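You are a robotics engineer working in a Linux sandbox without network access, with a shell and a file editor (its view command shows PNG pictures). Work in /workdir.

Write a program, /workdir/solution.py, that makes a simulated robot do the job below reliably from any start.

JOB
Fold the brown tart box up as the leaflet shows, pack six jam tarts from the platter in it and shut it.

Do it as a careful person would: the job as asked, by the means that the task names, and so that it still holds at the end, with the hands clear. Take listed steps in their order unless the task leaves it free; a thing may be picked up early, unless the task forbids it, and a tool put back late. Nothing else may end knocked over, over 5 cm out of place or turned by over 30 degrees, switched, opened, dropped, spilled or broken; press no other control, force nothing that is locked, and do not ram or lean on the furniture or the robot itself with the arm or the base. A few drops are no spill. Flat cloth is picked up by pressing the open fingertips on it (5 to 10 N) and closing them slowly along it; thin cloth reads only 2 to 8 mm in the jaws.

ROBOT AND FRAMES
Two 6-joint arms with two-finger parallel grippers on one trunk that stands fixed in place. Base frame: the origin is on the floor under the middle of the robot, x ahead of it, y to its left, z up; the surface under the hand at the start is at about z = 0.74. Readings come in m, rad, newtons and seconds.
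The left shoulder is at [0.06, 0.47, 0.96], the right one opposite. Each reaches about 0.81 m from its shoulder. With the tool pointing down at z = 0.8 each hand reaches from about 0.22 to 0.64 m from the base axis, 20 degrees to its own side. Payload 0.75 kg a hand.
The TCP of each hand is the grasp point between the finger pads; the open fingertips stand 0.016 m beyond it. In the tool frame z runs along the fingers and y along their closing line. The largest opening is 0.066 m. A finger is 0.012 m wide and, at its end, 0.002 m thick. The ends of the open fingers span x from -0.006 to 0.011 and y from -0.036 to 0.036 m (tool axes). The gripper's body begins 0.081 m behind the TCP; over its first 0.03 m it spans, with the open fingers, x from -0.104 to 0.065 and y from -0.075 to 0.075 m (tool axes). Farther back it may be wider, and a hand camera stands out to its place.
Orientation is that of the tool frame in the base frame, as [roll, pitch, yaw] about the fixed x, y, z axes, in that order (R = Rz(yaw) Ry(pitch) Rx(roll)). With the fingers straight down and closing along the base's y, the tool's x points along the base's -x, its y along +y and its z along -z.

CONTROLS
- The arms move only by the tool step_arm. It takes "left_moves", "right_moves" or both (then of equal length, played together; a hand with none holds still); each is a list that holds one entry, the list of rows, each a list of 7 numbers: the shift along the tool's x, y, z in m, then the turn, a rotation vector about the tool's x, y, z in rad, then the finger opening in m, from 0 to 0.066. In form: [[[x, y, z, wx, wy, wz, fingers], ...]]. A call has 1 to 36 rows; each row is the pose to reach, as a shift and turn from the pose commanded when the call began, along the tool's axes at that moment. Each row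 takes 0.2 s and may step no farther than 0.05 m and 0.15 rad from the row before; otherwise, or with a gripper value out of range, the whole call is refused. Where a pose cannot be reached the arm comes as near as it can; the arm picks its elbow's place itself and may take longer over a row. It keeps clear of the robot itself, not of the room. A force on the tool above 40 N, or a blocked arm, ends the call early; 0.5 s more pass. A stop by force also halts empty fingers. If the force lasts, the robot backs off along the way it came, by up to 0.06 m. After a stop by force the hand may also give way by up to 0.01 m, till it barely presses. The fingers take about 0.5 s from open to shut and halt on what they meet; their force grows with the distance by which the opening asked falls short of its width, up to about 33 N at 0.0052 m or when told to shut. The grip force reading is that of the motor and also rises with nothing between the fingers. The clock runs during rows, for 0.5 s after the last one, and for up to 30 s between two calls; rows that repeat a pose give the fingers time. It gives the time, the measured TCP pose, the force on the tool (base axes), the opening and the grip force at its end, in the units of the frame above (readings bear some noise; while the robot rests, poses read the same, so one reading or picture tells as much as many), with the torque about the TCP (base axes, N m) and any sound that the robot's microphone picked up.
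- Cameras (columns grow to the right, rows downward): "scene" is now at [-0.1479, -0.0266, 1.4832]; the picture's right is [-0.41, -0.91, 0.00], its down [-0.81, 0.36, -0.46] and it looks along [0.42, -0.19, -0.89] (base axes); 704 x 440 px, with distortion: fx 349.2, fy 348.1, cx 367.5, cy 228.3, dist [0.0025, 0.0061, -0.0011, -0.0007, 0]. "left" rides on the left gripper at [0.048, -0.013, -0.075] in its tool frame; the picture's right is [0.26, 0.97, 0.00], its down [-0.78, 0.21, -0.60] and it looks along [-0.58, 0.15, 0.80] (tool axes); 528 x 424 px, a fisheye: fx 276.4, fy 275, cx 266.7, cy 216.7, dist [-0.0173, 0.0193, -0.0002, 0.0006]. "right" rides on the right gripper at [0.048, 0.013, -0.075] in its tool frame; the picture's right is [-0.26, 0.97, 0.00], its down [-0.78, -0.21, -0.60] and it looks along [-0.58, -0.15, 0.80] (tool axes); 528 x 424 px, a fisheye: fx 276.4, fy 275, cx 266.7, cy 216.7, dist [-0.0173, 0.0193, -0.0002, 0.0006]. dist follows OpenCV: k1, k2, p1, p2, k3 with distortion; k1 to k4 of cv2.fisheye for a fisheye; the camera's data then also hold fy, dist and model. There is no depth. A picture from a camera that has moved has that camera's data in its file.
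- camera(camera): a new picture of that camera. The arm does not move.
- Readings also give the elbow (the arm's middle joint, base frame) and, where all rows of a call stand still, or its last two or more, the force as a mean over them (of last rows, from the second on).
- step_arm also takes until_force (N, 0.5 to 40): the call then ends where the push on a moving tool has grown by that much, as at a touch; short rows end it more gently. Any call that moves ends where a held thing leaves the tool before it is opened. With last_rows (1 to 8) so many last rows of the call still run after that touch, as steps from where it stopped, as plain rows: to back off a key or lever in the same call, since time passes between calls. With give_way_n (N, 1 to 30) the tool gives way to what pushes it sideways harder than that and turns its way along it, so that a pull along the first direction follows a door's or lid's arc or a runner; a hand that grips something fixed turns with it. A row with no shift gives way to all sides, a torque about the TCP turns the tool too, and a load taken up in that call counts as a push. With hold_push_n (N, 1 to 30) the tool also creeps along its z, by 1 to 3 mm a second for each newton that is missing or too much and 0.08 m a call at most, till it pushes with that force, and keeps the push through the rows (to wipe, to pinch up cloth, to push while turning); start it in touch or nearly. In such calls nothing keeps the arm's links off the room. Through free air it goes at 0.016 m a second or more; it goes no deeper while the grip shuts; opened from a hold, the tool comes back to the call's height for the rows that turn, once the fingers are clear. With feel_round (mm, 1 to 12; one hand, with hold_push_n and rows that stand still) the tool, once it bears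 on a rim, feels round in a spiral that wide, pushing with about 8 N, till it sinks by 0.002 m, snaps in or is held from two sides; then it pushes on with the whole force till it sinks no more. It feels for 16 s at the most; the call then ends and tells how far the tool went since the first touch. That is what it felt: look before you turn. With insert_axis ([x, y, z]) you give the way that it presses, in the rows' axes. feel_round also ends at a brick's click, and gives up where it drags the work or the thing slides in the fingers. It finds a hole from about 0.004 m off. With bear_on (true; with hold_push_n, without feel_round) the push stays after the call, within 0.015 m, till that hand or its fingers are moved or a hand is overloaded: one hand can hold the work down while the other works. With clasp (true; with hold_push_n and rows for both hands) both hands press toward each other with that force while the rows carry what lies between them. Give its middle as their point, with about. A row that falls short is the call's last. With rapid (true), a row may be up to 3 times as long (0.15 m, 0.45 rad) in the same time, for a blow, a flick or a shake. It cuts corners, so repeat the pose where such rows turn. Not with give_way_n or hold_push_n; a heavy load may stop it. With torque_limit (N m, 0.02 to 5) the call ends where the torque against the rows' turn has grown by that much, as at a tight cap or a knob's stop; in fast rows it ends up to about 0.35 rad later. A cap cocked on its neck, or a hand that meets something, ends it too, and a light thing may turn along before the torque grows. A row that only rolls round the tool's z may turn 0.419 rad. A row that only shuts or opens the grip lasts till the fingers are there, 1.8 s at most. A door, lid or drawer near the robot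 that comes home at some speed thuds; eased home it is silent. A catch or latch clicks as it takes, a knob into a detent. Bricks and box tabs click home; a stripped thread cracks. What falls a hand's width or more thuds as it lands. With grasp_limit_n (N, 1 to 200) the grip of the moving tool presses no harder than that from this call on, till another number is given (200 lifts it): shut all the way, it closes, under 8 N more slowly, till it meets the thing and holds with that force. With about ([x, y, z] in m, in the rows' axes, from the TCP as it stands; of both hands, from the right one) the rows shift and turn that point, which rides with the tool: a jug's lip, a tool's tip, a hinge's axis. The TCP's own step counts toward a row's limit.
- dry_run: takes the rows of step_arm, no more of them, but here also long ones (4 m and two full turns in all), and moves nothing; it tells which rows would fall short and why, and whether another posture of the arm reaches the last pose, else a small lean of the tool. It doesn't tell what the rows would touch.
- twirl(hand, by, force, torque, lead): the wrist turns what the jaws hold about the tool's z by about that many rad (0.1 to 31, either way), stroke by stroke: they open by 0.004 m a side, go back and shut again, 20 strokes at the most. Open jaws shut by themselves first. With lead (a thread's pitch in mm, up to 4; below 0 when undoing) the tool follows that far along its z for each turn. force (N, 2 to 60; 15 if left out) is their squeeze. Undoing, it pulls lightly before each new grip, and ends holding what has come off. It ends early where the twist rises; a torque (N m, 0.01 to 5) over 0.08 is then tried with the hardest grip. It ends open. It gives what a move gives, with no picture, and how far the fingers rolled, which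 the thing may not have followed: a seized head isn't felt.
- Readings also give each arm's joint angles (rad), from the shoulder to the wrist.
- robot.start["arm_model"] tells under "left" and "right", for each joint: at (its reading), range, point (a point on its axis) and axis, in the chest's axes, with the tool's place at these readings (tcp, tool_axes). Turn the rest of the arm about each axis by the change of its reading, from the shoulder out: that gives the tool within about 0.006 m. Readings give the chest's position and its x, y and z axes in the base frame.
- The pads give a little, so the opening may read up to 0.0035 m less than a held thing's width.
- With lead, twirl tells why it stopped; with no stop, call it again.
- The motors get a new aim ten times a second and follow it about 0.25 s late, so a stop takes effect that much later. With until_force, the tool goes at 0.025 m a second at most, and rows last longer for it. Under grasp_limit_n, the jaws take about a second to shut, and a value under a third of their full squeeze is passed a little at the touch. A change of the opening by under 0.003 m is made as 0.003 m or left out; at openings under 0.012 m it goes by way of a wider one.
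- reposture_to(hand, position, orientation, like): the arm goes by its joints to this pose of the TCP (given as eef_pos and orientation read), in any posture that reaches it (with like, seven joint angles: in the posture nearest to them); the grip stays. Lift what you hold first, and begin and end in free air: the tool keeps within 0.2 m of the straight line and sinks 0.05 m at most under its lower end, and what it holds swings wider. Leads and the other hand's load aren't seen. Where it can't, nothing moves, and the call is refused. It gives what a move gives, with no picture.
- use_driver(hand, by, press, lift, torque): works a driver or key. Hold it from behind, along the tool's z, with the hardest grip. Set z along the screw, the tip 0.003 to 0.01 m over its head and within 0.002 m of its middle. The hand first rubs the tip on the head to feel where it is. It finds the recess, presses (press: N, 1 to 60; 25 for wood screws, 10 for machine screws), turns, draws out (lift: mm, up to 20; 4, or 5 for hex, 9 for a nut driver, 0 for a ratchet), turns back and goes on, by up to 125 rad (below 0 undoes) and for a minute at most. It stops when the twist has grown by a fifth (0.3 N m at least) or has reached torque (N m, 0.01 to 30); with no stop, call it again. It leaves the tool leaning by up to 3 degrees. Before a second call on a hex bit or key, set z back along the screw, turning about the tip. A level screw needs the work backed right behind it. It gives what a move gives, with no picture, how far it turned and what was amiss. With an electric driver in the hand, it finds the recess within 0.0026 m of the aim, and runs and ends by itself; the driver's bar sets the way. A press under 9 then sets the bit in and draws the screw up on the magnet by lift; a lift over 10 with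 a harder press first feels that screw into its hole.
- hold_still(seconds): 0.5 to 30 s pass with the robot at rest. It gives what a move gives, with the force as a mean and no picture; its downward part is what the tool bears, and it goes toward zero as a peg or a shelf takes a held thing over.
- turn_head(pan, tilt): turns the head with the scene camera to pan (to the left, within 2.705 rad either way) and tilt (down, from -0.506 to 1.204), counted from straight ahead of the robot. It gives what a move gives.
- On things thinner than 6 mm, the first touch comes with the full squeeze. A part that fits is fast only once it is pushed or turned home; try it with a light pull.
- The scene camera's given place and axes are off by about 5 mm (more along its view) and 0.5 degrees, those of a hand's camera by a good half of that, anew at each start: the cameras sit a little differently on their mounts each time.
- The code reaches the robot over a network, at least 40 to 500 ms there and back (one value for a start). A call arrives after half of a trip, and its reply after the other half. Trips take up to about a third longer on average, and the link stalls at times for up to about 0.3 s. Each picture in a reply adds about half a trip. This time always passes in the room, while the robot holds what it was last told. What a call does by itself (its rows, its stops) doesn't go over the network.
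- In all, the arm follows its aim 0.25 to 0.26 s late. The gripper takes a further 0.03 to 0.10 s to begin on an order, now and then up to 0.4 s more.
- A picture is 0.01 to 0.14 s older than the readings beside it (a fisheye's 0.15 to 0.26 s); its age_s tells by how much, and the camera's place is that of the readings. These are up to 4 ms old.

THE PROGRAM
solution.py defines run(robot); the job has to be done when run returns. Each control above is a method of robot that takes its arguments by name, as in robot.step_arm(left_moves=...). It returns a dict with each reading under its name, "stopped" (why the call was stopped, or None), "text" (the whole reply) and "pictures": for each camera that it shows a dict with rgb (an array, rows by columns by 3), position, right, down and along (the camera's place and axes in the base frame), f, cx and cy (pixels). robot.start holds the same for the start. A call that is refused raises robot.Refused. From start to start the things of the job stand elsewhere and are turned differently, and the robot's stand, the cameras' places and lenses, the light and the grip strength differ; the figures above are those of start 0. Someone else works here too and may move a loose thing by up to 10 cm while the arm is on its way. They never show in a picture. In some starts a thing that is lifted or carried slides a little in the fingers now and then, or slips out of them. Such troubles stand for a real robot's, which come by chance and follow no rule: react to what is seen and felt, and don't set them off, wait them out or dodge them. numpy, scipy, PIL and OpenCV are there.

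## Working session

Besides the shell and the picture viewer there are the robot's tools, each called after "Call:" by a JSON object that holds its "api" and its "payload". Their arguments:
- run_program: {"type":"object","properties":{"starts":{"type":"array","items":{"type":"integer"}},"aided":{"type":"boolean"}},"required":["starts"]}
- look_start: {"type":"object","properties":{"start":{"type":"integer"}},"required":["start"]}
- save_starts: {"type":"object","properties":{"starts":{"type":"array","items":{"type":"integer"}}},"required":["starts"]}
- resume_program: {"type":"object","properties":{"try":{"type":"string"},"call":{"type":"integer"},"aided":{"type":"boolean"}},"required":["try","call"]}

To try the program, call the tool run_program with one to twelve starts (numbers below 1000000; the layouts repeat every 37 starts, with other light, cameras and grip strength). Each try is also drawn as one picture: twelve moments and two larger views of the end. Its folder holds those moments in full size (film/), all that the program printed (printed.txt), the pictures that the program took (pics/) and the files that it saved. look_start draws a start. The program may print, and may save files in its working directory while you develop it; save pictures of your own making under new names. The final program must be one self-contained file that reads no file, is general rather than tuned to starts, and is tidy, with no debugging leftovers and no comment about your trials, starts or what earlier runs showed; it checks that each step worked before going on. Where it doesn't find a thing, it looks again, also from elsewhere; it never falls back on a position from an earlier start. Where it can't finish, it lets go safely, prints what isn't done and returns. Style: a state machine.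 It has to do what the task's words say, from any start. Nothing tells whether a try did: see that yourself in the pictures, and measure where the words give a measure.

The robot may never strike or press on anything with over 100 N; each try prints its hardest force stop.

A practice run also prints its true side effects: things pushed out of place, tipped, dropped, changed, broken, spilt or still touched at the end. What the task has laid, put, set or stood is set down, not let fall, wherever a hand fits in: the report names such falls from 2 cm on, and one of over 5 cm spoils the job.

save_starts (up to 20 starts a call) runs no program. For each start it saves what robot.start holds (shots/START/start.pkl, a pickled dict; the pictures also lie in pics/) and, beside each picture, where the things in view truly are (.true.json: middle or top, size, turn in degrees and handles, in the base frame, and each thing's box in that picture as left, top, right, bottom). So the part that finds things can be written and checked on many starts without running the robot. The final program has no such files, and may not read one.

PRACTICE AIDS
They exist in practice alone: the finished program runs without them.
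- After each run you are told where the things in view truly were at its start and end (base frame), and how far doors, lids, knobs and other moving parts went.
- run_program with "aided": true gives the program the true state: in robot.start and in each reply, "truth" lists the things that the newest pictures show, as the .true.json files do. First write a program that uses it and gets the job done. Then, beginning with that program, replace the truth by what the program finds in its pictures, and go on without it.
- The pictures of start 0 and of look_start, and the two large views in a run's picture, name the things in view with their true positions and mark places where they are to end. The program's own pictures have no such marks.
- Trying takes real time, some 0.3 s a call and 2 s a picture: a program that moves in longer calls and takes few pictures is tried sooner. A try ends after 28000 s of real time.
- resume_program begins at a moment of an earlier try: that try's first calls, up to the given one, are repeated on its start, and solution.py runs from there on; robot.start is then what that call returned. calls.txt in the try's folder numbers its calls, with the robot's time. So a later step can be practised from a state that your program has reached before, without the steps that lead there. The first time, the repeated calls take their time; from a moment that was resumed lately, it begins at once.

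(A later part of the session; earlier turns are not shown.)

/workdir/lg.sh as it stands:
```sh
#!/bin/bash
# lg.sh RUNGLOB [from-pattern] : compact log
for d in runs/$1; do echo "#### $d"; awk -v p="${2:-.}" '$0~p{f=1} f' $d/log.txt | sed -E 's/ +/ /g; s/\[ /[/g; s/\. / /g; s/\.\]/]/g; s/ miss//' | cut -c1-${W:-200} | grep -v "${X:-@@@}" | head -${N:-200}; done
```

```bash
cd /workdir; for s in 2 4 6 7 8 10 11 12 13 19 33 34; do echo $s $(grep "crease_side 181[1389]" runs/147_start$s/log.txt | sed -E 's/.*w ([0-9.]+\/[0-9]+) sq ([0-9]+).*/\1:\2/' | tr '\n' ' '); done; X="do [lr] \(arrive\|let_go\|lift_off\)" N=60 W=230 ./lg.sh "147_start2" "== fold_ears"
```

```text
2 49.3/50:0 3.8/0:10 3.9/0:10 2.9/0:7 47.6/48:0 4.2/0:9 3.9/0:8 2.9/0:4
4 50.8/51:0 4.2/0:17 2.4/0:27 2.2/0:28 51.7/51:0 3.3/0:27 2.2/0:27 2.2/0:27
6 51.4/51:0 3.8/0:20 2.3/0:21 2.3/0:21 51.9/51:0 4.8/0:13 2.5/0:21 2.3/0:21
7 48.8/49:0 4.3/0:9 2.3/0:33 2.0/0:33 51.5/52:0 2.3/0:33 2.3/0:33 2.0/0:33
8 53.2/52:0 5.0/0:14 2.5/0:20 2.5/0:20 51.5/51:0 5.6/0:14 2.5/0:20 2.5/0:20
10 41.2/42:0 2.4/0:21 2.4/0:22 2.4/0:21 48.6/49:0 2.2/0:33 2.2/0:32 2.0/0:33
11 48.5/48:0 5.9/0:7 5.2/0:4 2.1/0:33 48.8/49:0 4.1/0:8 4.0/0:7 3.0/0:3
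12 51.7/51:0 3.1/0:33 2.2/0:33 2.0/0:33 51.9/51:0 2.4/0:33 2.2/0:33 2.0/0:34
13 52.0/52:0 2.2/0:33 2.2/0:33 2.1/0:33 52.4/52:0 3.0/0:33 2.2/0:34 2.1/0:33
19 53.3/51:0 6.8/0:12 2.5/0:21 2.5/0:21 51.5/51:0 7.9/0:16 49.3/50:0 6.1/0:16 2.9/0:9 2.9/0:9
33 50.2/51:0 6.2/0:18 2.2/0:33 2.0/0:33
34 50.1/51:0 4.9/0:18 2.3/0:29 2.2/0:29 47.5/48:0 4.2/0:7 4.2/0:7 2.9/0:4
#### runs/147_start2
 227 318.6 == fold_ears
 227 318.6 > sweep_ear -1 -1
 230 325.0 fit sr [99 100] at [390.7 -203.4 -7.7] err [10.7 -1.4 0.3] fs67/67 fbe9/8 ns69/65 nbe6/6
 231 327.3 do r sweep_ear 1845 [-2.7 -3.2 0.4] w 65.9/65 sq 0 F [-0 1 2]
 236 336.7 ! step_arm ['stopped in row 24 (right hand): the force on the tool passed its limit at 44 N (the readings are from after the stop); the commanded pose is now the measured on']
 236 336.7 do r sweep_ear 1847 [4.8 10.9 -0 ] w 20.3/60 sq 0 F [-1 -0 5]
 236 336.7 PRINT Trying again, as the right hand was stopped (stopped in row 24 (right hand): the force on the tool passed its limit at 44 N (the readings are from after the stop); the commanded pose is now the measured one).
 240 341.4 fit s [100] at [389.8 -192.8 -8.4] err [9.8 -1.8 0.6] fs67/67 fbe9/8 ns68/59* nbe2/56*
 240 341.4 == fold_ears
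 240 341.4 > sweep_ear -1 -1
 243 345.4 fit sr [100 86] at [390.3 -192.5 -8.4] err [10.3 -1.5 0.6] fs66/67 fbe9/8 ns69/59* nbe2/56*
 244 347.6 do r sweep_ear 1845 [-1.9 -0.6 0.3] w 65.1/65 sq 0 F [1 0 1]
 247 355.5 ! step_arm ['stopped in row 27 (right hand): the force on the tool passed its limit at 42 N (the readings are from after the stop); the commanded pose is now the measured on']
 247 355.5 do r sweep_ear 1847 [4.5 9.5 1 ] w 27.7/60 sq 0 F [-0 -0 0]
 247 355.5 PRINT Trying again, as the right hand was stopped (stopped in row 27 (right hand): the force on the tool passed its limit at 42 N (the readings are from after the stop); the commanded pose is now the measured one).
 251 360.1 fit s [100] at [389.2 -185.9 -8.8] err [9.2 -0.9 0.2] fs66/67 fbe9/8 ns67/56* nbe3/60*
 251 360.1 == fold_ears
 251 360.1 > sweep_ear -1 -1
 254 363.8 fit sr [99 85] at [389.7 -185.8 -8.9] err [9.7 -0.8 0.1] fs65/67 fbe9/8 ns67/56* nbe2/60*
 255 366.1 do r sweep_ear 1845 [-0.3 -2.2 -1.4] w 65.7/65 sq 0 F [1 1 1]
 257 373.6 do r sweep_ear 1847 [0.3 4 0 ] w 60.1/60 sq 0 F [1 1 16]
 258 375.6 do r sweep_ear 1849 [-0.7 0.8 1.6] w 60.5/60 sq 0 F [-0 0 -2]
 260 375.6 fit sr [99 85] at [391.7 -177.1 -9.6] err [9.7 -1.1 0.4] fs65/66 fbe9/8 ns65/54* nbe55/60*
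 260 375.6 == fold_ears
 260 375.6 > move_box [425 -210 -104.7]
 263 381.4 fit sr [100 89] at [393.2 -176.3 -9.7] err [11.2 -0.3 0.3] fs65/66 fbe9/8 ns65 nbe55/60*
 264 383.7 do r move_box 1640 [-1.3 -0.3 1.4] w 26.5/26 sq 0 F [1 -0 1]
 269 389.3 do r take_card 1350 [-0.5 0.9 0.5] w 1.8/0 sq 33 F [3 1 0]
 270 391.1 do r move_box 1643 [-0.8 -1.1 0.9] w 1.8/0 sq 33 F [-5 -2 1]
 273 393.6 fit sr [100 90] at [425.9 -210.6 -6.4] err [11.9 0.4 -0.4] fs65/65 fbe9/8 ns64 nfe-3 nbe55/60
 273 393.6 > sweep_ear -1 1
 277 400.7 fit sr [100 72] at [424.1 -212.3 -6.2] err [10.1 -1.3 -0.2] fs65/65 fbe9 ns64/54* nbe56/60
 278 402.9 do r sweep_ear 1845 [-3.2 5.9 2.6] w 66.0/65 sq 0 F [-1 1 3]
 283 413.4 do r sweep_ear 1847 [-0.2 -8.5 0.4] w 60.5/60 sq 1 F [-4 -6 23]
 284 415.4 do r sweep_ear 1849 [0.8 -2.4 -0.1] w 60.1/60 sq 0 F [1 -0 -2]
 286 415.4 fit sr [82 70] at [432.3 -226.6 -8.8] err [10.3 -0.6 0.2] fs65/65 fbe8 ns64/30* nfe62/-2* nbe56/60
 286 415.4 == fold_ears
 286 415.4 > sweep_ear 1 1
 289 419.5 fit sr [86 100] at [433.2 -226.8 -9 ] err [11.2 -0.8 -0 ] fs65/65 fbe8/8 ns64/30* nfe62/-2* nbe56
 290 422.1 do r sweep_ear 1845 [1.1 -4 -0 ] w 65.1/65 sq 0 F [0 -0 1]
 295 432.8 do r sweep_ear 1847 [0.3 -6.5 0.4] w 60.1/60 sq 1 F [-5 -5 22]
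 296 434.8 do r sweep_ear 1849 [2 -2.6 1.9] w 59.8/60 sq 0 F [0 0 -2]
 298 434.8 fit sr [87 98] at [432.9 -231.4 -9.1] err [10.9 -0.4 -0.1] fs67/66 ffe63/63 fbe8/8 ns64/30* nfe62/-1* nbe56
 298 434.8 == fold_ears
 298 434.8 > sweep_ear 1 -1
 301 440.9 fit sr [87 100] at [433 -231.9 -9.2] err [11 -0.9 -0.2] fs66/66 ffe63/63 fbe8/8 ns65 nfe62 nbe56/60
 302 443.5 do r sweep_ear 1845 [-0.1 -0.5 -1.1] w 65.8/65 sq 0 F [-0 1 2]
 307 454.4 do r sweep_ear 1847 [3.4 3.4 0.2] w 60.1/60 sq 0 F [4 3 15]
 308 456.4 do r sweep_ear 1849 [2 1.2 0.4] w 60.1/60 sq 0 F [-0 0 -2]
 310 456.4 fit sr [87 93] at [437.2 -226.5 -9 ] err [10.2 -0.5 -0 ] fs66/66 ffe63/63 fbe62/61 ns65/30* nfe62 nbe56/60
 310 456.4 == fold_ears
 310 456.4 == learn_left_arm
 312 460.7 > calibrate left
 315 465.8 fit sl [87 84] at [436.6 -225.8 -8.9] err [9.6 0.2 0.1] fs66/66 ffe63/63 fbe62/61 ns65/30* nfe59/-1* nbe56/60
 318 470.3 fit sl [87 73] at [435.7 -224.6 -8.7] err [8.7 1.4 0.3] fs66/66 ffe63/63 fbe62/61 ns65/30* nfe59/-1* nbe56/60
 318 470.3 < calibrate 2
 318 470.3 == square_back_ears
 318 470.3 > hold_box_down
 321 473.0 fit sl [92 27] at [435.8 -226.2 -8.7] err [8.8 -0.2 0.3] fs66/66 ffe63/63 fbe62 ns62/30* nfe60/-1* nbe56
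 321 473.0 fit s [86] at [435.8 -225.1 -8.7] err [8.8 0.9 0.3] fs66/66 ffe63/63 fbe62 ns65/30* nfe59/-1* nbe56
```

```bash
cd /workdir; X="do [lr] \(arrive\|let_go\|lift_off\)" N=50 W=200 ./lg.sh "147_start6" "== break_creases"; X="do [lr] \(arrive\|let_go\|lift_off\)" N=50 W=200 ./lg.sh "147_start8" "== break_creases"
```

```text
#### runs/147_start6
 231 397.1 == break_creases
 231 397.1 > move_box [425 -275 -52.4]
 234 401.1 fit sr [100 57] at [416.2 -227 -4.8] err [-7.8 -1 -0.8] fs70/70 ffe64/63 fbe86/86 ns69 nfe65 nbe86/87
 235 403.9 do r move_box 1640 [-0.3 -0.7 0.2] w 25.6/26 sq 0 F [1 -0 1]
 236 405.9 do r take_card 1350 [-1.1 -1 -0.8] w 2.1/0 sq 21 F [-1 -1 2]
 237 407.8 do r move_box 1643 [0.1 0.1 -0.8] w 2.1/0 sq 21 F [-4 -1 2]
 240 410.3 fit sr [100 61] at [425.5 -273.2 -3.5] err [-8.5 -1.2 -0.5] fs70/70 ffe64/63 fbe86/86 ns69 nfe65 nbe86/87
 240 410.3 > break_front_crease
 244 419.1 fit sr [100 85] at [426 -272.8 -3.6] err [-8 -0.8 -0.6] fs70 ffe63/63 fbe86 ns69/70 nfe65/65 nbe86/87
 245 421.9 do r break_front_crease 1944 [-0.5 -0.9 -1.6] w 29.0/28 sq 0 F [-1 -2 2]
 247 424.9 do r take_card 1350 [1.2 0.5 1 ] w 2.1/0 sq 22 F [0 1 -0]
 248 430.9 do r break_front_crease 1947 [1 0.4 1.9] w 2.3/0 sq 21 F [2 3 -1]
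 251 433.2 fit sr [100 80] at [433 -256.9 -0.2] err [-8 -0.9 -0.2] fro9/9 fs70 ffe63/63 fbe86 ns70/70 nfe65/50* nbe86/87
 251 433.2 == break_creases
 251 433.2 > break_front_crease
 254 436.5 fit sr [100 77] at [432.7 -257.4 -0.1] err [-8.3 -1.4 -0.1] fro9/9 fs70 ffe63/63 fbe86 ns70/70 nfe65/50* nbe86/87
 255 439.1 do r break_front_crease 1944 [0.1 -0.7 -0.2] w 28.3/28 sq 0 F [-2 -2 1]
 256 441.0 do r take_card 1350 [1 -0.3 0.3] w 2.1/0 sq 21 F [-2 -2 1]
 257 447.0 do r break_front_crease 1947 [1.2 0.6 1.9] w 2.3/0 sq 21 F [2 3 -2]
 260 449.3 fit sr [99 77] at [437 -241.8 2.2] err [-8 -0.8 -0.8] fro9/9 fs70 ffe63/63 fbe86 ns70/70 nfe65/50* nbe86/87
 260 449.3 == break_creases
 260 449.3 > break_front_crease
 263 452.3 fit sr [94 77] at [437.1 -242 2.3] err [-7.9 -1 -0.7] fro9/9 fs70 ffe63/63 fbe86 ns70/70 nfe65/50* nbe86/87
 264 455.1 do r break_front_crease 1944 [0.2 -0.7 0.2] w 28.1/28 sq 0 F [-2 -2 1]
 267 459.4 do r take_card 1350 [0.6 1 -0.1] w 2.1/0 sq 21 F [-2 -1 1]
 268 465.3 do r break_front_crease 1947 [0.6 0.8 1.5] w 2.3/0 sq 21 F [2 2 -1]
 271 467.7 fit sr [98 76] at [440.9 -227.1 5.1] err [-8.1 -1.1 0.1] fro9/9 fs70 ffe63/63 fbe86 ns69/70 nfe65/50* nbe86/87
 271 467.7 == break_creases
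 271 467.7 > break_front_crease
 274 470.6 fit sr [97 76] at [441 -227.1 5.1] err [-8 -1.1 0.1] fro9/9 fs70 ffe63/63 fbe86 ns70/70 nfe65/50* nbe86/87
 275 473.4 do r break_front_crease 1944 [1.1 -1.2 -0.2] w 28.1/28 sq 0 F [-1 -1 1]
 280 479.9 do r take_card 1350 [2.2 0.6 0.2] w 2.1/0 sq 21 F [-1 -2 2]
 281 485.9 do r break_front_crease 1947 [1.3 1.4 1.1] w 2.3/0 sq 21 F [1 2 -1]
 284 488.2 fit sr [100 77] at [444.4 -210.6 7.7] err [-7.6 -0.6 -0.3] fro7/7 fs70 ffe63/63 fbe86 ns70/70 nfe65/50* nbe86/87
 284 488.2 == break_creases
 284 488.2 > break_front_crease
 287 491.3 fit sr [100 76] at [444.5 -210.5 7.7] err [-7.5 -0.5 -0.3] fro7/7 fs70 ffe63/63 fbe86 ns70/70 nfe65/50* nbe86/87
 288 494.1 do r break_front_crease 1944 [0.6 0.4 -0.2] w 28.1/28 sq 0 F [-2 -2 1]
 289 496.1 do r take_card 1350 [0.7 2.7 0.6] w 2.1/0 sq 21 F [-1 -1 1]
 290 502.1 do r break_front_crease 1947 [1.1 0.8 0.6] w 2.3/0 sq 21 F [2 2 -1]
 293 504.8 fit sr [99 77] at [448 -196.4 10.3] err [-8 -1.4 -0.7] fro8/8 fs70 ffe63/63 fbe86 ns70/70 nfe65/50* nbe86/87
 293 504.8 == break_creases
 293 504.8 > move_box [425 -275 -52.4]
 297 514.5 fit sr [100 81] at [447.5 -196.5 10.3] err [-8.5 -1.5 -0.7] fro9/8 fs70 ffe63 fbe86/86 ns70/70 nfe65/50* nbe86/87
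 298 517.2 do r move_box 1640 [0.6 -0.1 0.3] w 25.2/26 sq 0 F [-2 -1 2]
 299 519.1 do r take_card 1350 [1 0 0.4] w 2.1/0 sq 21 F [-2 -1 1]
 300 521.5 do r move_box 1643 [1.3 -0.2 0.3] w 2.1/0 sq 21 F [2 2 0]
 303 524.0 fit sr [99 85] at [425.5 -272.7 -1.6] err [-8.5 -0.7 -0.6] fro8/8 fs70 ffe63 fbe86/86 ns70/69 nfe65/50* nbe86/87
 303 524.0 > break_front_crease
 307 533.6 fit sr [100 82] at [425.7 -272.6 -1.6] err [-8.3 -0.6 -0.6] fro8/8 fs70 ffe63/63 fbe86 ns69/69 nfe65/50* nbe86/87
#### runs/147_start8
 251 366.1 == break_creases
 251 366.1 > move_box [425 -275 -52.4]
 254 371.2 fit sr [100 98] at [409.4 -212.1 -7.1] err [-0.6 0.9 -0.1] fs70/70 ffe63/63 fbe85/85 ns69 nfe63 nbe86/87
 255 373.3 do r move_box 1640 [-0.9 0.4 -0.8] w 26.0/26 sq 0 F [1 -0 1]
 257 376.1 do r take_card 1350 [-0 0.4 -0.1] w 2.0/0 sq 20 F [-5 -2 1]
 258 378.1 do r move_box 1643 [-0.2 0.4 0.3] w 2.0/0 sq 20 F [-6 -1 0]
 261 380.4 fit sr [100 90] at [424.4 -273.9 -3.8] err [-0.6 0.1 0.2] fs69/69 ffe63/63 fbe85/85 ns69 nfe63 nbe86/87
 261 380.4 > break_front_crease
 264 384.3 fit sr [100 84] at [424.5 -273.8 -3.8] err [-0.5 0.2 0.2] fs69/69 ffe63/63 fbe85 ns69/69 nfe63/64 nbe86/87
 265 386.4 do r break_front_crease 1944 [-0.8 -1.7 -0.8] w 29.1/28 sq 0 F [-2 -3 2]
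 270 392.0 do r take_card 1350 [0.8 1.2 1.7] w 2.2/0 sq 20 F [1 2 0]
 271 397.8 do r break_front_crease 1947 [0.2 1.6 1.2] w 2.5/0 sq 20 F [1 3 -1]
 274 400.0 fit sr [100 84] at [429.3 -256.9 -1.1] err [-0.7 1.1 -0.1] fro4/4 fs69/69 ffe63/63 fbe85 ns69/69 nfe63/49* nbe86/87
 274 400.0 == break_creases
 274 400.0 > break_front_crease
 277 402.4 fit sr [100 84] at [429.4 -256.8 -1.1] err [-0.6 1.2 -0.1] fro4/4 fs69/69 ffe63/63 fbe85 ns69/69 nfe63/49* nbe86/87
 278 404.6 do r break_front_crease 1944 [-0.8 -0.6 -0.1] w 28.3/28 sq 0 F [-1 -3 3]
 280 407.3 do r take_card 1350 [1.4 0.8 0.1] w 2.2/0 sq 20 F [-2 -2 1]
 281 413.1 do r break_front_crease 1947 [2 5.9 5.4] w 2.5/0 sq 20 F [2 3 1]
 284 415.7 fit sr [99 86] at [437.3 -236.3 1.8] err [-0.7 1.7 -0.2] fro4/4 fs69/69 ffe63/63 fbe85 ns69/69 nfe63/49* nbe86/86
 284 415.7 == break_creases
 284 415.7 > break_front_crease
 287 418.2 fit sr [99 85] at [437.3 -235.7 1.9] err [-0.7 2.3 -0.1] fro4/4 fs69/69 ffe63/63 fbe85 ns69/69 nfe63/49* nbe86/86
 288 420.3 do r break_front_crease 1944 [-0 -0.5 0.3] w 28.3/28 sq 0 F [-3 -2 2]
 289 422.1 do r take_card 1350 [1 0.1 0.8] w 2.2/0 sq 20 F [-2 -2 1]
 290 427.9 do r break_front_crease 1947 [1.4 1.6 1.2] w 2.5/0 sq 20 F [2 2 -1]
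 293 430.1 fit sr [97 85] at [441.3 -220.1 4.2] err [-0.7 0.9 0.2] fro5/4 fs69/69 ffe63/63 fbe85 ns69/69 nfe63/49* nbe86/86
 293 430.1 == break_creases
 293 430.1 > break_front_crease
 296 432.5 fit sr [94 85] at [441.2 -220.1 4.2] err [-0.8 0.9 0.2] fro5/4 fs69/69 ffe63/63 fbe85 ns69/69 nfe63/49* nbe86/86
 297 434.4 do r break_front_crease 1944 [0.2 0.6 1.6] w 28.3/28 sq 0 F [-1 -2 0]
 301 439.0 do r take_card 1350 [-0.2 -0.4 0.1] w 2.2/0 sq 20 F [2 2 0]
 302 444.8 do r break_front_crease 1947 [2.4 0.6 1.1] w 2.2/0 sq 19 F [2 3 -2]
 305 447.0 fit sr [96 85] at [444.7 -204.7 6.5] err [-1.3 1.3 0.5] fro5/5 fs69/69 ffe63/62 fbe85 ns69/69 nfe63/49* nbe86/86
 305 447.0 == break_creases
 305 447.0 > break_front_crease
 308 449.3 fit sr [94 84] at [444.7 -204.7 6.5] err [-1.3 1.3 0.5] fro5/5 fs69/69 ffe63/62 fbe85 ns69/69 nfe63/49* nbe86/86
 309 451.6 do r break_front_crease 1944 [0.3 0.9 -0.5] w 28.3/28 sq 0 F [-2 -2 2]
 314 457.2 do r take_card 1350 [-0.7 2.5 -0.6] w 2.2/0 sq 20 F [-1 -1 1]
 315 463.0 do r break_front_crease 1947 [1.6 0.1 1.4] w 2.2/0 sq 20 F [3 3 -1]
 318 465.2 fit sr [98 84] at [447.1 -190 8.8] err [-0.9 2 -0.2] fro6/5 fs69/69 ffe63/62 fbe85 ns69/69 nfe63/49* nbe86/86
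 318 465.2 == break_creases
 318 465.2 > break_front_crease
 321 467.4 fit sr [98 86] at [447.1 -190.1 8.8] err [-0.9 1.9 -0.2] fro6/5 fs69/69 ffe63/62 fbe85 ns69/69 nfe63/49* nbe86/86
 322 469.4 do r break_front_crease 1944 [-1.4 0.2 0.3] w 28.3/28 sq 0 F [-4 -1 2]
 327 475.0 do r take_card 1350 [0.6 0.4 0.2] w 2.2/0 sq 20 F [-1 -2 2]
 328 481.0 do r break_front_crease 1947 [1.1 -0.1 1.4] w 2.2/0 sq 20 F [3 3 -1]
 331 483.2 fit sr [100 86] at [449.2 -174.3 11.4] err [-0.8 1.7 0.4] fro6/6 fs69/69 ffe63/62 fbe85 ns69/69 nfe63/49* nbe86/86
 331 483.2 == break_creases
 331 483.2 > break_front_crease
```

```bash
cd /workdir; for s in 4 6 7 8 10 11 12 13 19 34; do echo "== $s"; grep -A12 "> break_front_crease" runs/147_start$s/log.txt | grep "break_front_crease 1947\|fit" | sed -E 's/ +/ /g; s/.*(miss.*)/\1/; s/.*fit .*err \[[^]]*\]//; s/fs[0-9].* ns/ns/' | sed -n '2,3p' | tr '\n' ' '; echo $(grep -c "> break_front_crease" runs/147_start$s/log.txt) curls $(grep -c "> curl" runs/147_start$s/log.txt) backs $(grep -c "> break_back" runs/147_start$s/log.txt);  grep -B1 "== close_front" runs/147_start$s/log.txt | head -3 | grep -o "fro.*"; done; X="do [lr] \(arrive\|let_go\|lift_off\)" N=40 W=200 ./lg.sh "147_start19" "== break_creases"
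```

```text
== 4
miss [ 0.9 -0.3 1.3] w 2.0/0 sq 27 F [ 1. 1. -1.]  fro27/27 ns70/70 nfe64/65 nbe87/90 1 curls 1 backs 1
front
== 6
miss [1. 0.4 1.9] w 2.3/0 sq 21 F [ 2. 3. -1.]  fro9/9 ns70/70 nfe65/50* nbe86/87 13 curls 1 backs 0
== 7
miss [0.3 1.3 0.6] w 1.7/0 sq 33 F [1. 3. 0.]  fro27/27 ns70/70 nfe67/67 nbe88/88 1 curls 1 backs 1
front
== 8
miss [0.2 1.6 1.2] w 2.5/0 sq 20 F [ 1. 3. -1.]  fro4/4 ns69/69 nfe63/49* nbe86/87 14 curls 0 backs 0
== 10
miss [0.8 1. 1.1] w 1.8/0 sq 33 F [ 1. 3. -1.]  fro27/26 ns71/71 nfe64/65 nbe85/86 1 curls 1 backs 1
front
== 11
miss [-1. 1.7 1.2] w 1.9/0 sq 33 F [ 2. 2. -1.]  fro25/26 ns68/68 nfe65/65 nbe87/88 1 curls 1 backs 1
front
== 12
miss [0. 0.9 1.2] w 1.9/0 sq 33 F [ 1. 2. -1.]  fro27/26 ns71/71 nfe63/64 nbe89/89 1 curls 1 backs 1
front
== 13
miss [-2.7 -0.2 0.1] w 1.9/0 sq 33 F [ 3. 3. -1.]  fro19/20 ns70/70 nfe63/65 nbe86/87 1 curls 1 backs 1
front
== 19
miss [0.8 0.6 1.3] w 2.2/0 sq 21 F [ 2. 2. -1.]  fro9/8 ns69/70 nfe65/50* nbe87/89 8 curls 1 backs 1
front
== 34
miss [0.9 0.1 0.7] w 2.0/0 sq 29 F [ 1. 3. -3.]  fro28/27 ns67/67 nfe65/65 nbe86/87 1 curls 1 backs 1
front
#### runs/147_start19
 273 436.8 == break_creases
 273 436.8 > move_box [425 -275 -52.4]
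 276 440.4 fit sr [100 77] at [426.6 -234.4 -1.1] err [6.6 3.6 0.9] fs70/70 ffe62/62 fbe87/87 ns70 nfe65 nbe87/89
 277 443.0 do r move_box 1640 [-0.7 0.3 -0.2] w 25.9/26 sq 0 F [2 -0 1]
 280 447.1 do r take_card 1350 [0.3 -0.1 0.1] w 2.2/0 sq 21 F [5 1 0]
 281 448.8 do r move_box 1643 [1.2 -1.7 0.1] w 2.2/0 sq 21 F [6 2 1]
 284 452.4 fit sr [100 92] at [426.5 -276.6 -2.8] err [7.5 3.4 0.2] fs70/70 ffe62/62 fbe87/87 ns70 nfe65 nbe87/89
 284 452.4 > break_front_crease
 288 460.8 fit sr [100 85] at [426 -275.6 -3 ] err [7 4.4 0 ] fs71 ffe62/62 fbe87 ns69/70 nfe65/65 nbe87/89
 289 463.4 do r break_front_crease 1944 [-1.5 -0.3 -1.4] w 29.2/28 sq 0 F [-2 -2 1]
 293 468.6 do r take_card 1350 [-0.4 0.5 -0.3] w 2.2/0 sq 20 F [-1 -2 2]
 294 474.5 do r break_front_crease 1947 [0.8 0.6 1.3] w 2.2/0 sq 21 F [2 2 -1]
 297 476.8 fit sr [100 85] at [432.3 -258.5 0.6] err [6.3 4.5 0.6] fro9/8 fs71 ffe62/62 fbe87 ns69/70 nfe65/50* nbe87/89
 297 476.8 == break_creases
 297 476.8 > break_front_crease
 300 479.9 fit sr [99 84] at [432.3 -258.4 0.7] err [6.3 4.6 0.7] fro8/8 fs71 ffe62/62 fbe87 ns69/70 nfe65/50* nbe88/89
 301 482.7 do r break_front_crease 1944 [-0.5 -0.5 0 ] w 28.4/28 sq 0 F [-3 -2 2]
 302 484.6 do r take_card 1350 [1 -0.1 0.1] w 2.2/0 sq 21 F [-1 -2 2]
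 303 490.6 do r break_front_crease 1947 [-0.1 1.7 1.2] w 2.2/0 sq 21 F [2 3 -1]
 306 492.9 fit sr [100 82] at [436.1 -240.2 3.9] err [6.1 4.8 -0.1] fro9/8 fs71 ffe62/62 fbe87 ns69/70 nfe65/50* nbe88/89
 306 492.9 == break_creases
 306 492.9 > break_front_crease
 309 496.0 fit sr [98 83] at [436.1 -240.2 4 ] err [6.1 4.8 -0 ] fro9/8 fs71 ffe62/62 fbe87 ns69/70 nfe65/50* nbe88/89
 310 498.7 do r break_front_crease 1944 [-1.7 0.6 0.4] w 28.1/28 sq 0 F [-1 -3 2]
 315 505.0 do r take_card 1350 [0.4 1.2 -0.2] w 2.2/0 sq 21 F [-1 -2 2]
 316 510.9 do r break_front_crease 1947 [0.3 0.7 1.6] w 2.2/0 sq 22 F [1 2 -0]
 319 513.3 fit sr [100 83] at [439.4 -222.9 7.3] err [5.4 5.1 0.3] fro10/8 fs71 ffe62/62 fbe87 ns70/70 nfe65/50* nbe88/89
 319 513.3 == break_creases
 319 513.3 > break_front_crease
 322 516.2 fit sr [100 84] at [439.2 -222.7 7.4] err [5.2 5.3 0.4] fro10/8 fs71 ffe62/62 fbe87 ns70/70 nfe65/50* nbe88/89
 323 519.0 do r break_front_crease 1944 [-0.5 0.4 -0.4] w 28.1/28 sq 0 F [-1 -0 1]
 324 520.9 do r take_card 1350 [1.5 0.5 -0.4] w 2.2/0 sq 21 F [-1 -2 2]
 325 526.8 do r break_front_crease 1947 [1.4 0.5 1.7] w 2.5/0 sq 21 F [2 3 -2]
 328 529.1 fit sr [100 83] at [441.7 -206.9 10 ] err [5.7 5.1 -0 ] fro7/7 fs71 ffe62/62 fbe87 ns69/70 nfe65/50* nbe88/89
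 328 529.1 == break_creases
 328 529.1 > break_front_crease
 331 532.1 fit sr [100 80] at [441.8 -206.6 10 ] err [5.8 5.4 -0 ] fro7/7 fs71 ffe62/62 fbe87 ns69/70 nfe65/50* nbe88/89
 332 534.6 do r break_front_crease 1944 [-0.7 -0.5 -0.1] w 28.1/28 sq 0 F [-2 -2 1]
 333 536.5 do r take_card 1350 [0.2 1.5 0.4] w 2.2/0 sq 21 F [-1 -1 1]
 334 542.5 do r break_front_crease 1947 [0.2 1 2.4] w 2.2/0 sq 21 F [3 2 -1]
```

```bash
cd /workdir; grep -v " do [lr] " runs/147_start33/log.txt | sed -E 's/ +/ /g; s/\[ /[/g; s/\. / /g' | cut -c1-150 | grep -v "fit sr\|== raise" | head -60; for s in 34 10; do grep -B7 -A1 "PRINT" runs/147_start$s/log.txt | sed -E 's/ +/ /g; s/\[ /[/g; s/\. / /g' | cut -c1-190; done
```

```text
 0 0.0 == survey
 6 9.2 fit s [82.] at [319.1 -260.4 -20.8] err [8.1 -2.4 0.2] 
 6 9.2 == learn_right_arm
 6 9.2 > calibrate right
 15 21.3 < calibrate 3
 17 26.2 > calibrate right
 26 42.0 < calibrate 3
 26 42.0 > pinch_up 1 -1 ear
 42 72.4 > pinch_up 1 -1 lever
 57 97.9 > pinch_up 1 -1 wall
 72 120.6 > pinch_up 1 -1 wall
 85 141.5 > crease_side 1 -1
 99 165.2 > push_aside leaflet
 119 220.9 fit s [74.] at [274.3 -251.1 -21.5] err [-4.7 -3.1 -0.5] fs71/71 fbe8/7
 119 220.9 fit s [74.] at [274.8 -251.5 -21.6] err [-4.2 -3.5 -0.6] fs71/71 fbe8/7
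 119 220.9 fit s [75.] at [274.3 -251.2 -21.5] err [-4.7 -3.2 -0.5] fs71/71 fbe8/7
 119 220.9 fit s [75.] at [274.8 -251.4 -21.6] err [-4.2 -3.4 -0.6] fs71/71 fbe8/7 nfe-3
 119 220.9 > push_aside platter
 141 272.7 fit s [74.] at [274.3 -251.1 -21.5] err [-4.7 -3.1 -0.5] fs71/71 fbe8/7
 141 272.7 fit s [74.] at [275.1 -251.9 -21.7] err [-3.9 -3.9 -0.7] fs71/71 fbe8/7
 141 272.7 fit s [75.] at [274.4 -251.2 -21.6] err [-4.6 -3.2 -0.6] fs71/71 fbe8/7 nfe4
 141 272.7 fit s [75.] at [275.2 -251.9 -21.7] err [-3.8 -3.9 -0.7] fs71/71 fbe8/7 nfe6
 141 272.7 > move_box [395 -210 -194.7]
 151 300.5 > move_box [395 -210 -194.7]
 163 320.2 > move_box [395 -210 -194.7]
 173 335.1 PRINT Trying again, as there is no room to work on the box.
 177 341.7 fit s [99.] at [395.6 -209.1 -25.7] err [-4.4 -4.1 -0.7] fs70/70 fbe8/7
 177 341.7 > move_box [395 -225 -194.7]
 189 359.3 > move_box [395 -210 -194.7]
 201 377.0 > move_box [395 -225 -194.7]
 211 392.1 PRINT Trying again, as there is no room to work on the box.
 215 398.6 fit s [100.] at [395.5 -223 -25.7] err [-4.5 -4 -0.7] fs70/70 fbe8/7 nbe3/1
 215 398.6 > move_box [395 -210 -194.7]
 224 412.4 > move_box [395 -210 -194.7]
 236 429.8 > move_box [395 -210 -194.7]
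 248 447.6 PRINT Trying again, as there is no room to work on the box.
 252 454.1 fit s [100.] at [396.1 -211 -25.3] err [-4.9 -3 -0.3] fs70/70 fbe8/7 nbe4
 252 454.1 > move_box [395 -225 -194.7]
 262 469.1 > move_box [395 -210 -194.7]
 271 482.9 > move_box [395 -210 -194.7]
 281 498.0 PRINT Trying again, as there is no room to work on the box.
 285 504.5 fit s [100.] at [396 -212 -25.4] err [-5 -3 -0.4] fs70/70 fbe8/7 nbe5 nw3
 285 504.5 > move_box [395 -210 -194.7]
 296 520.7 > move_box [395 -225 -194.7]
 308 538.4 > move_box [395 -210 -194.7]
 320 556.2 PRINT Trying again, as there is no room to work on the box.
 324 562.8 fit s [100.] at [397.6 -212.8 -25.4] err [-5.4 -2.8 -0.4] fs70/70 fbe8/7 nbe5 nw4
 324 562.8 > move_box [395 -210 -194.7]
 336 580.2 > move_box [395 -210 -194.7]
 344 593.8 ! step_arm ['stopped in row 3 (right hand): the force on the tool passed its limit at 40 N (the readings are from after the stop); the comm
 344 593.8 PRINT Trying again, as the right hand was stopped (stopped in row 3 (right hand): the force on the tool passed its limit at 40 N (the readi
 348 599.1 fit s [100.] at [396.9 -212.2 -25.3] err [-5.1 -2.2 -0.3] fs70/70 fbe8/7 nbe4 nw5
 348 599.1 > move_box [395 -210 -194.7]
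 357 612.1 > move_box [395 -225 -194.7]
 369 629.9 > move_box [395 -210 -194.7]
 378 644.1 PRINT Trying again, as there is no room to work on the box.
 382 650.7 fit s [100.] at [396.4 -213.7 -25.3] err [-5.6 -2.7 -0.3] fs70/70 fbe8/7 nbe5 nw6
 382 650.7 > move_box [395 -210 -194.7]
 392 665.8 > move_box [395 -225 -194.7]
 404 683.4 > move_box [395 -210 -194.7]
 55 103.5 fit sr [71 97.] at [296.8 -207 6.6] err [-5.2 0 -0.4] fbe21/21
 56 109.5 do r pinch_up 1775 miss [-1.3 -1.1 -1.5] w 59.0/59 sq 0 F [-3 -1 2.]
 61 117.8 do r pinch_up 1777 miss [-0.9 -0.1 -1 ] w 54.7/46 sq 9 F [2 1 16.]
 62 120.7 do r pinch_up 1780 miss [-2.6 -1 -1.7] w 44.3/44 sq 0 F [-6 -1 20.]
 63 122.6 do r pinch_up 1783 miss [-1 0.7 -2.3] w 33.1/32 sq 0 F [-1 -2 19.]
 64 124.2 ! step_arm ["right hand out of reach, approached as far as the arm can: row 3 (row 3: the arm can't take that pose from this posture; short by 0.005 m and 0.035 rad)"]
 64 124.2 do r pinch_up 1787 miss [-3.6 0.3 1 ] w 24.6/24 sq 0 F [-3 -1 14.]
 64 124.2 PRINT Trying again, as the right hand was stopped (out of reach).
 68 130.3 fit s [70.] at [292.3 -207.5 6.4] err [-6.7 0.5 -0.6] fbe21/20
--
 71 136.3 fit sr [70 98.] at [294.5 -208.6 6.1] err [-4.5 -0.6 -0.9] fbe21/20
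 72 143.0 do r pinch_up 1775 miss [-0.6 -0.8 -1.4] w 59.0/59 sq 0 F [-3 -0 2.]
 74 147.1 do r pinch_up 1777 miss [0 -0 -1.] w 53.0/46 sq 8 F [2 -0 17.]
 75 150.1 do r pinch_up 1780 miss [2.5 -0.5 0.3] w 48.4/42 sq 6 F [1 0 14.]
 76 152.4 do r pinch_up 1783 miss [2.8 0.3 -0.6] w 42.0/36 sq 4 F [6 0 13.]
 77 153.9 ! step_arm ["right hand out of reach, approached as far as the arm can: row 3 (row 3: the arm can't take that pose from this posture; short by 0.005 m and 0.035 rad)"]
 77 153.9 do r pinch_up 1787 miss [-0.4 -0.7 3.7] w 41.9/33 sq 4 F [1 -0 11.]
 77 153.9 PRINT Trying again, as the right hand was stopped (out of reach).
 81 159.6 fit s [69.] at [276.8 -209.5 5.6] err [-6.2 1.5 -0.4] fs12/14 fbe21/21
 200 282.5 == raise_sides
 200 282.5 == fold_ears
 200 282.5 > sweep_ear -1 -1
 203 288.8 fit sr [99 96.] at [388.5 -209.9 -6.9] err [-0.5 -4.9 0.1] fs71/71 fbe6/5 ns72/70 nbe9/10
 204 291.0 do r sweep_ear 1845 miss [-4.1 -0.3 -2.6] w 65.0/65 sq 0 F [0 -0 1.]
 207 298.9 ! step_arm ['stopped in row 27 (right hand): the force on the tool passed its limit at 43 N (the readings are from after the stop); the commanded pose is now the measured on']
 207 298.9 do r sweep_ear 1847 miss [3.9 8.2 1.8] w 29.6/60 sq 0 F [-1 -3 2.]
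 207 298.9 PRINT Trying again, as the right hand was stopped (stopped in row 27 (right hand): the force on the tool passed its limit at 43 N (the readings are from after the stop); the comma
 211 303.6 fit s [98.] at [387.5 -203.3 -7.6] err [-0.5 -4.3 0.4] fs71/71 fbe6/5 ns71/66 nbe-0/60*
```

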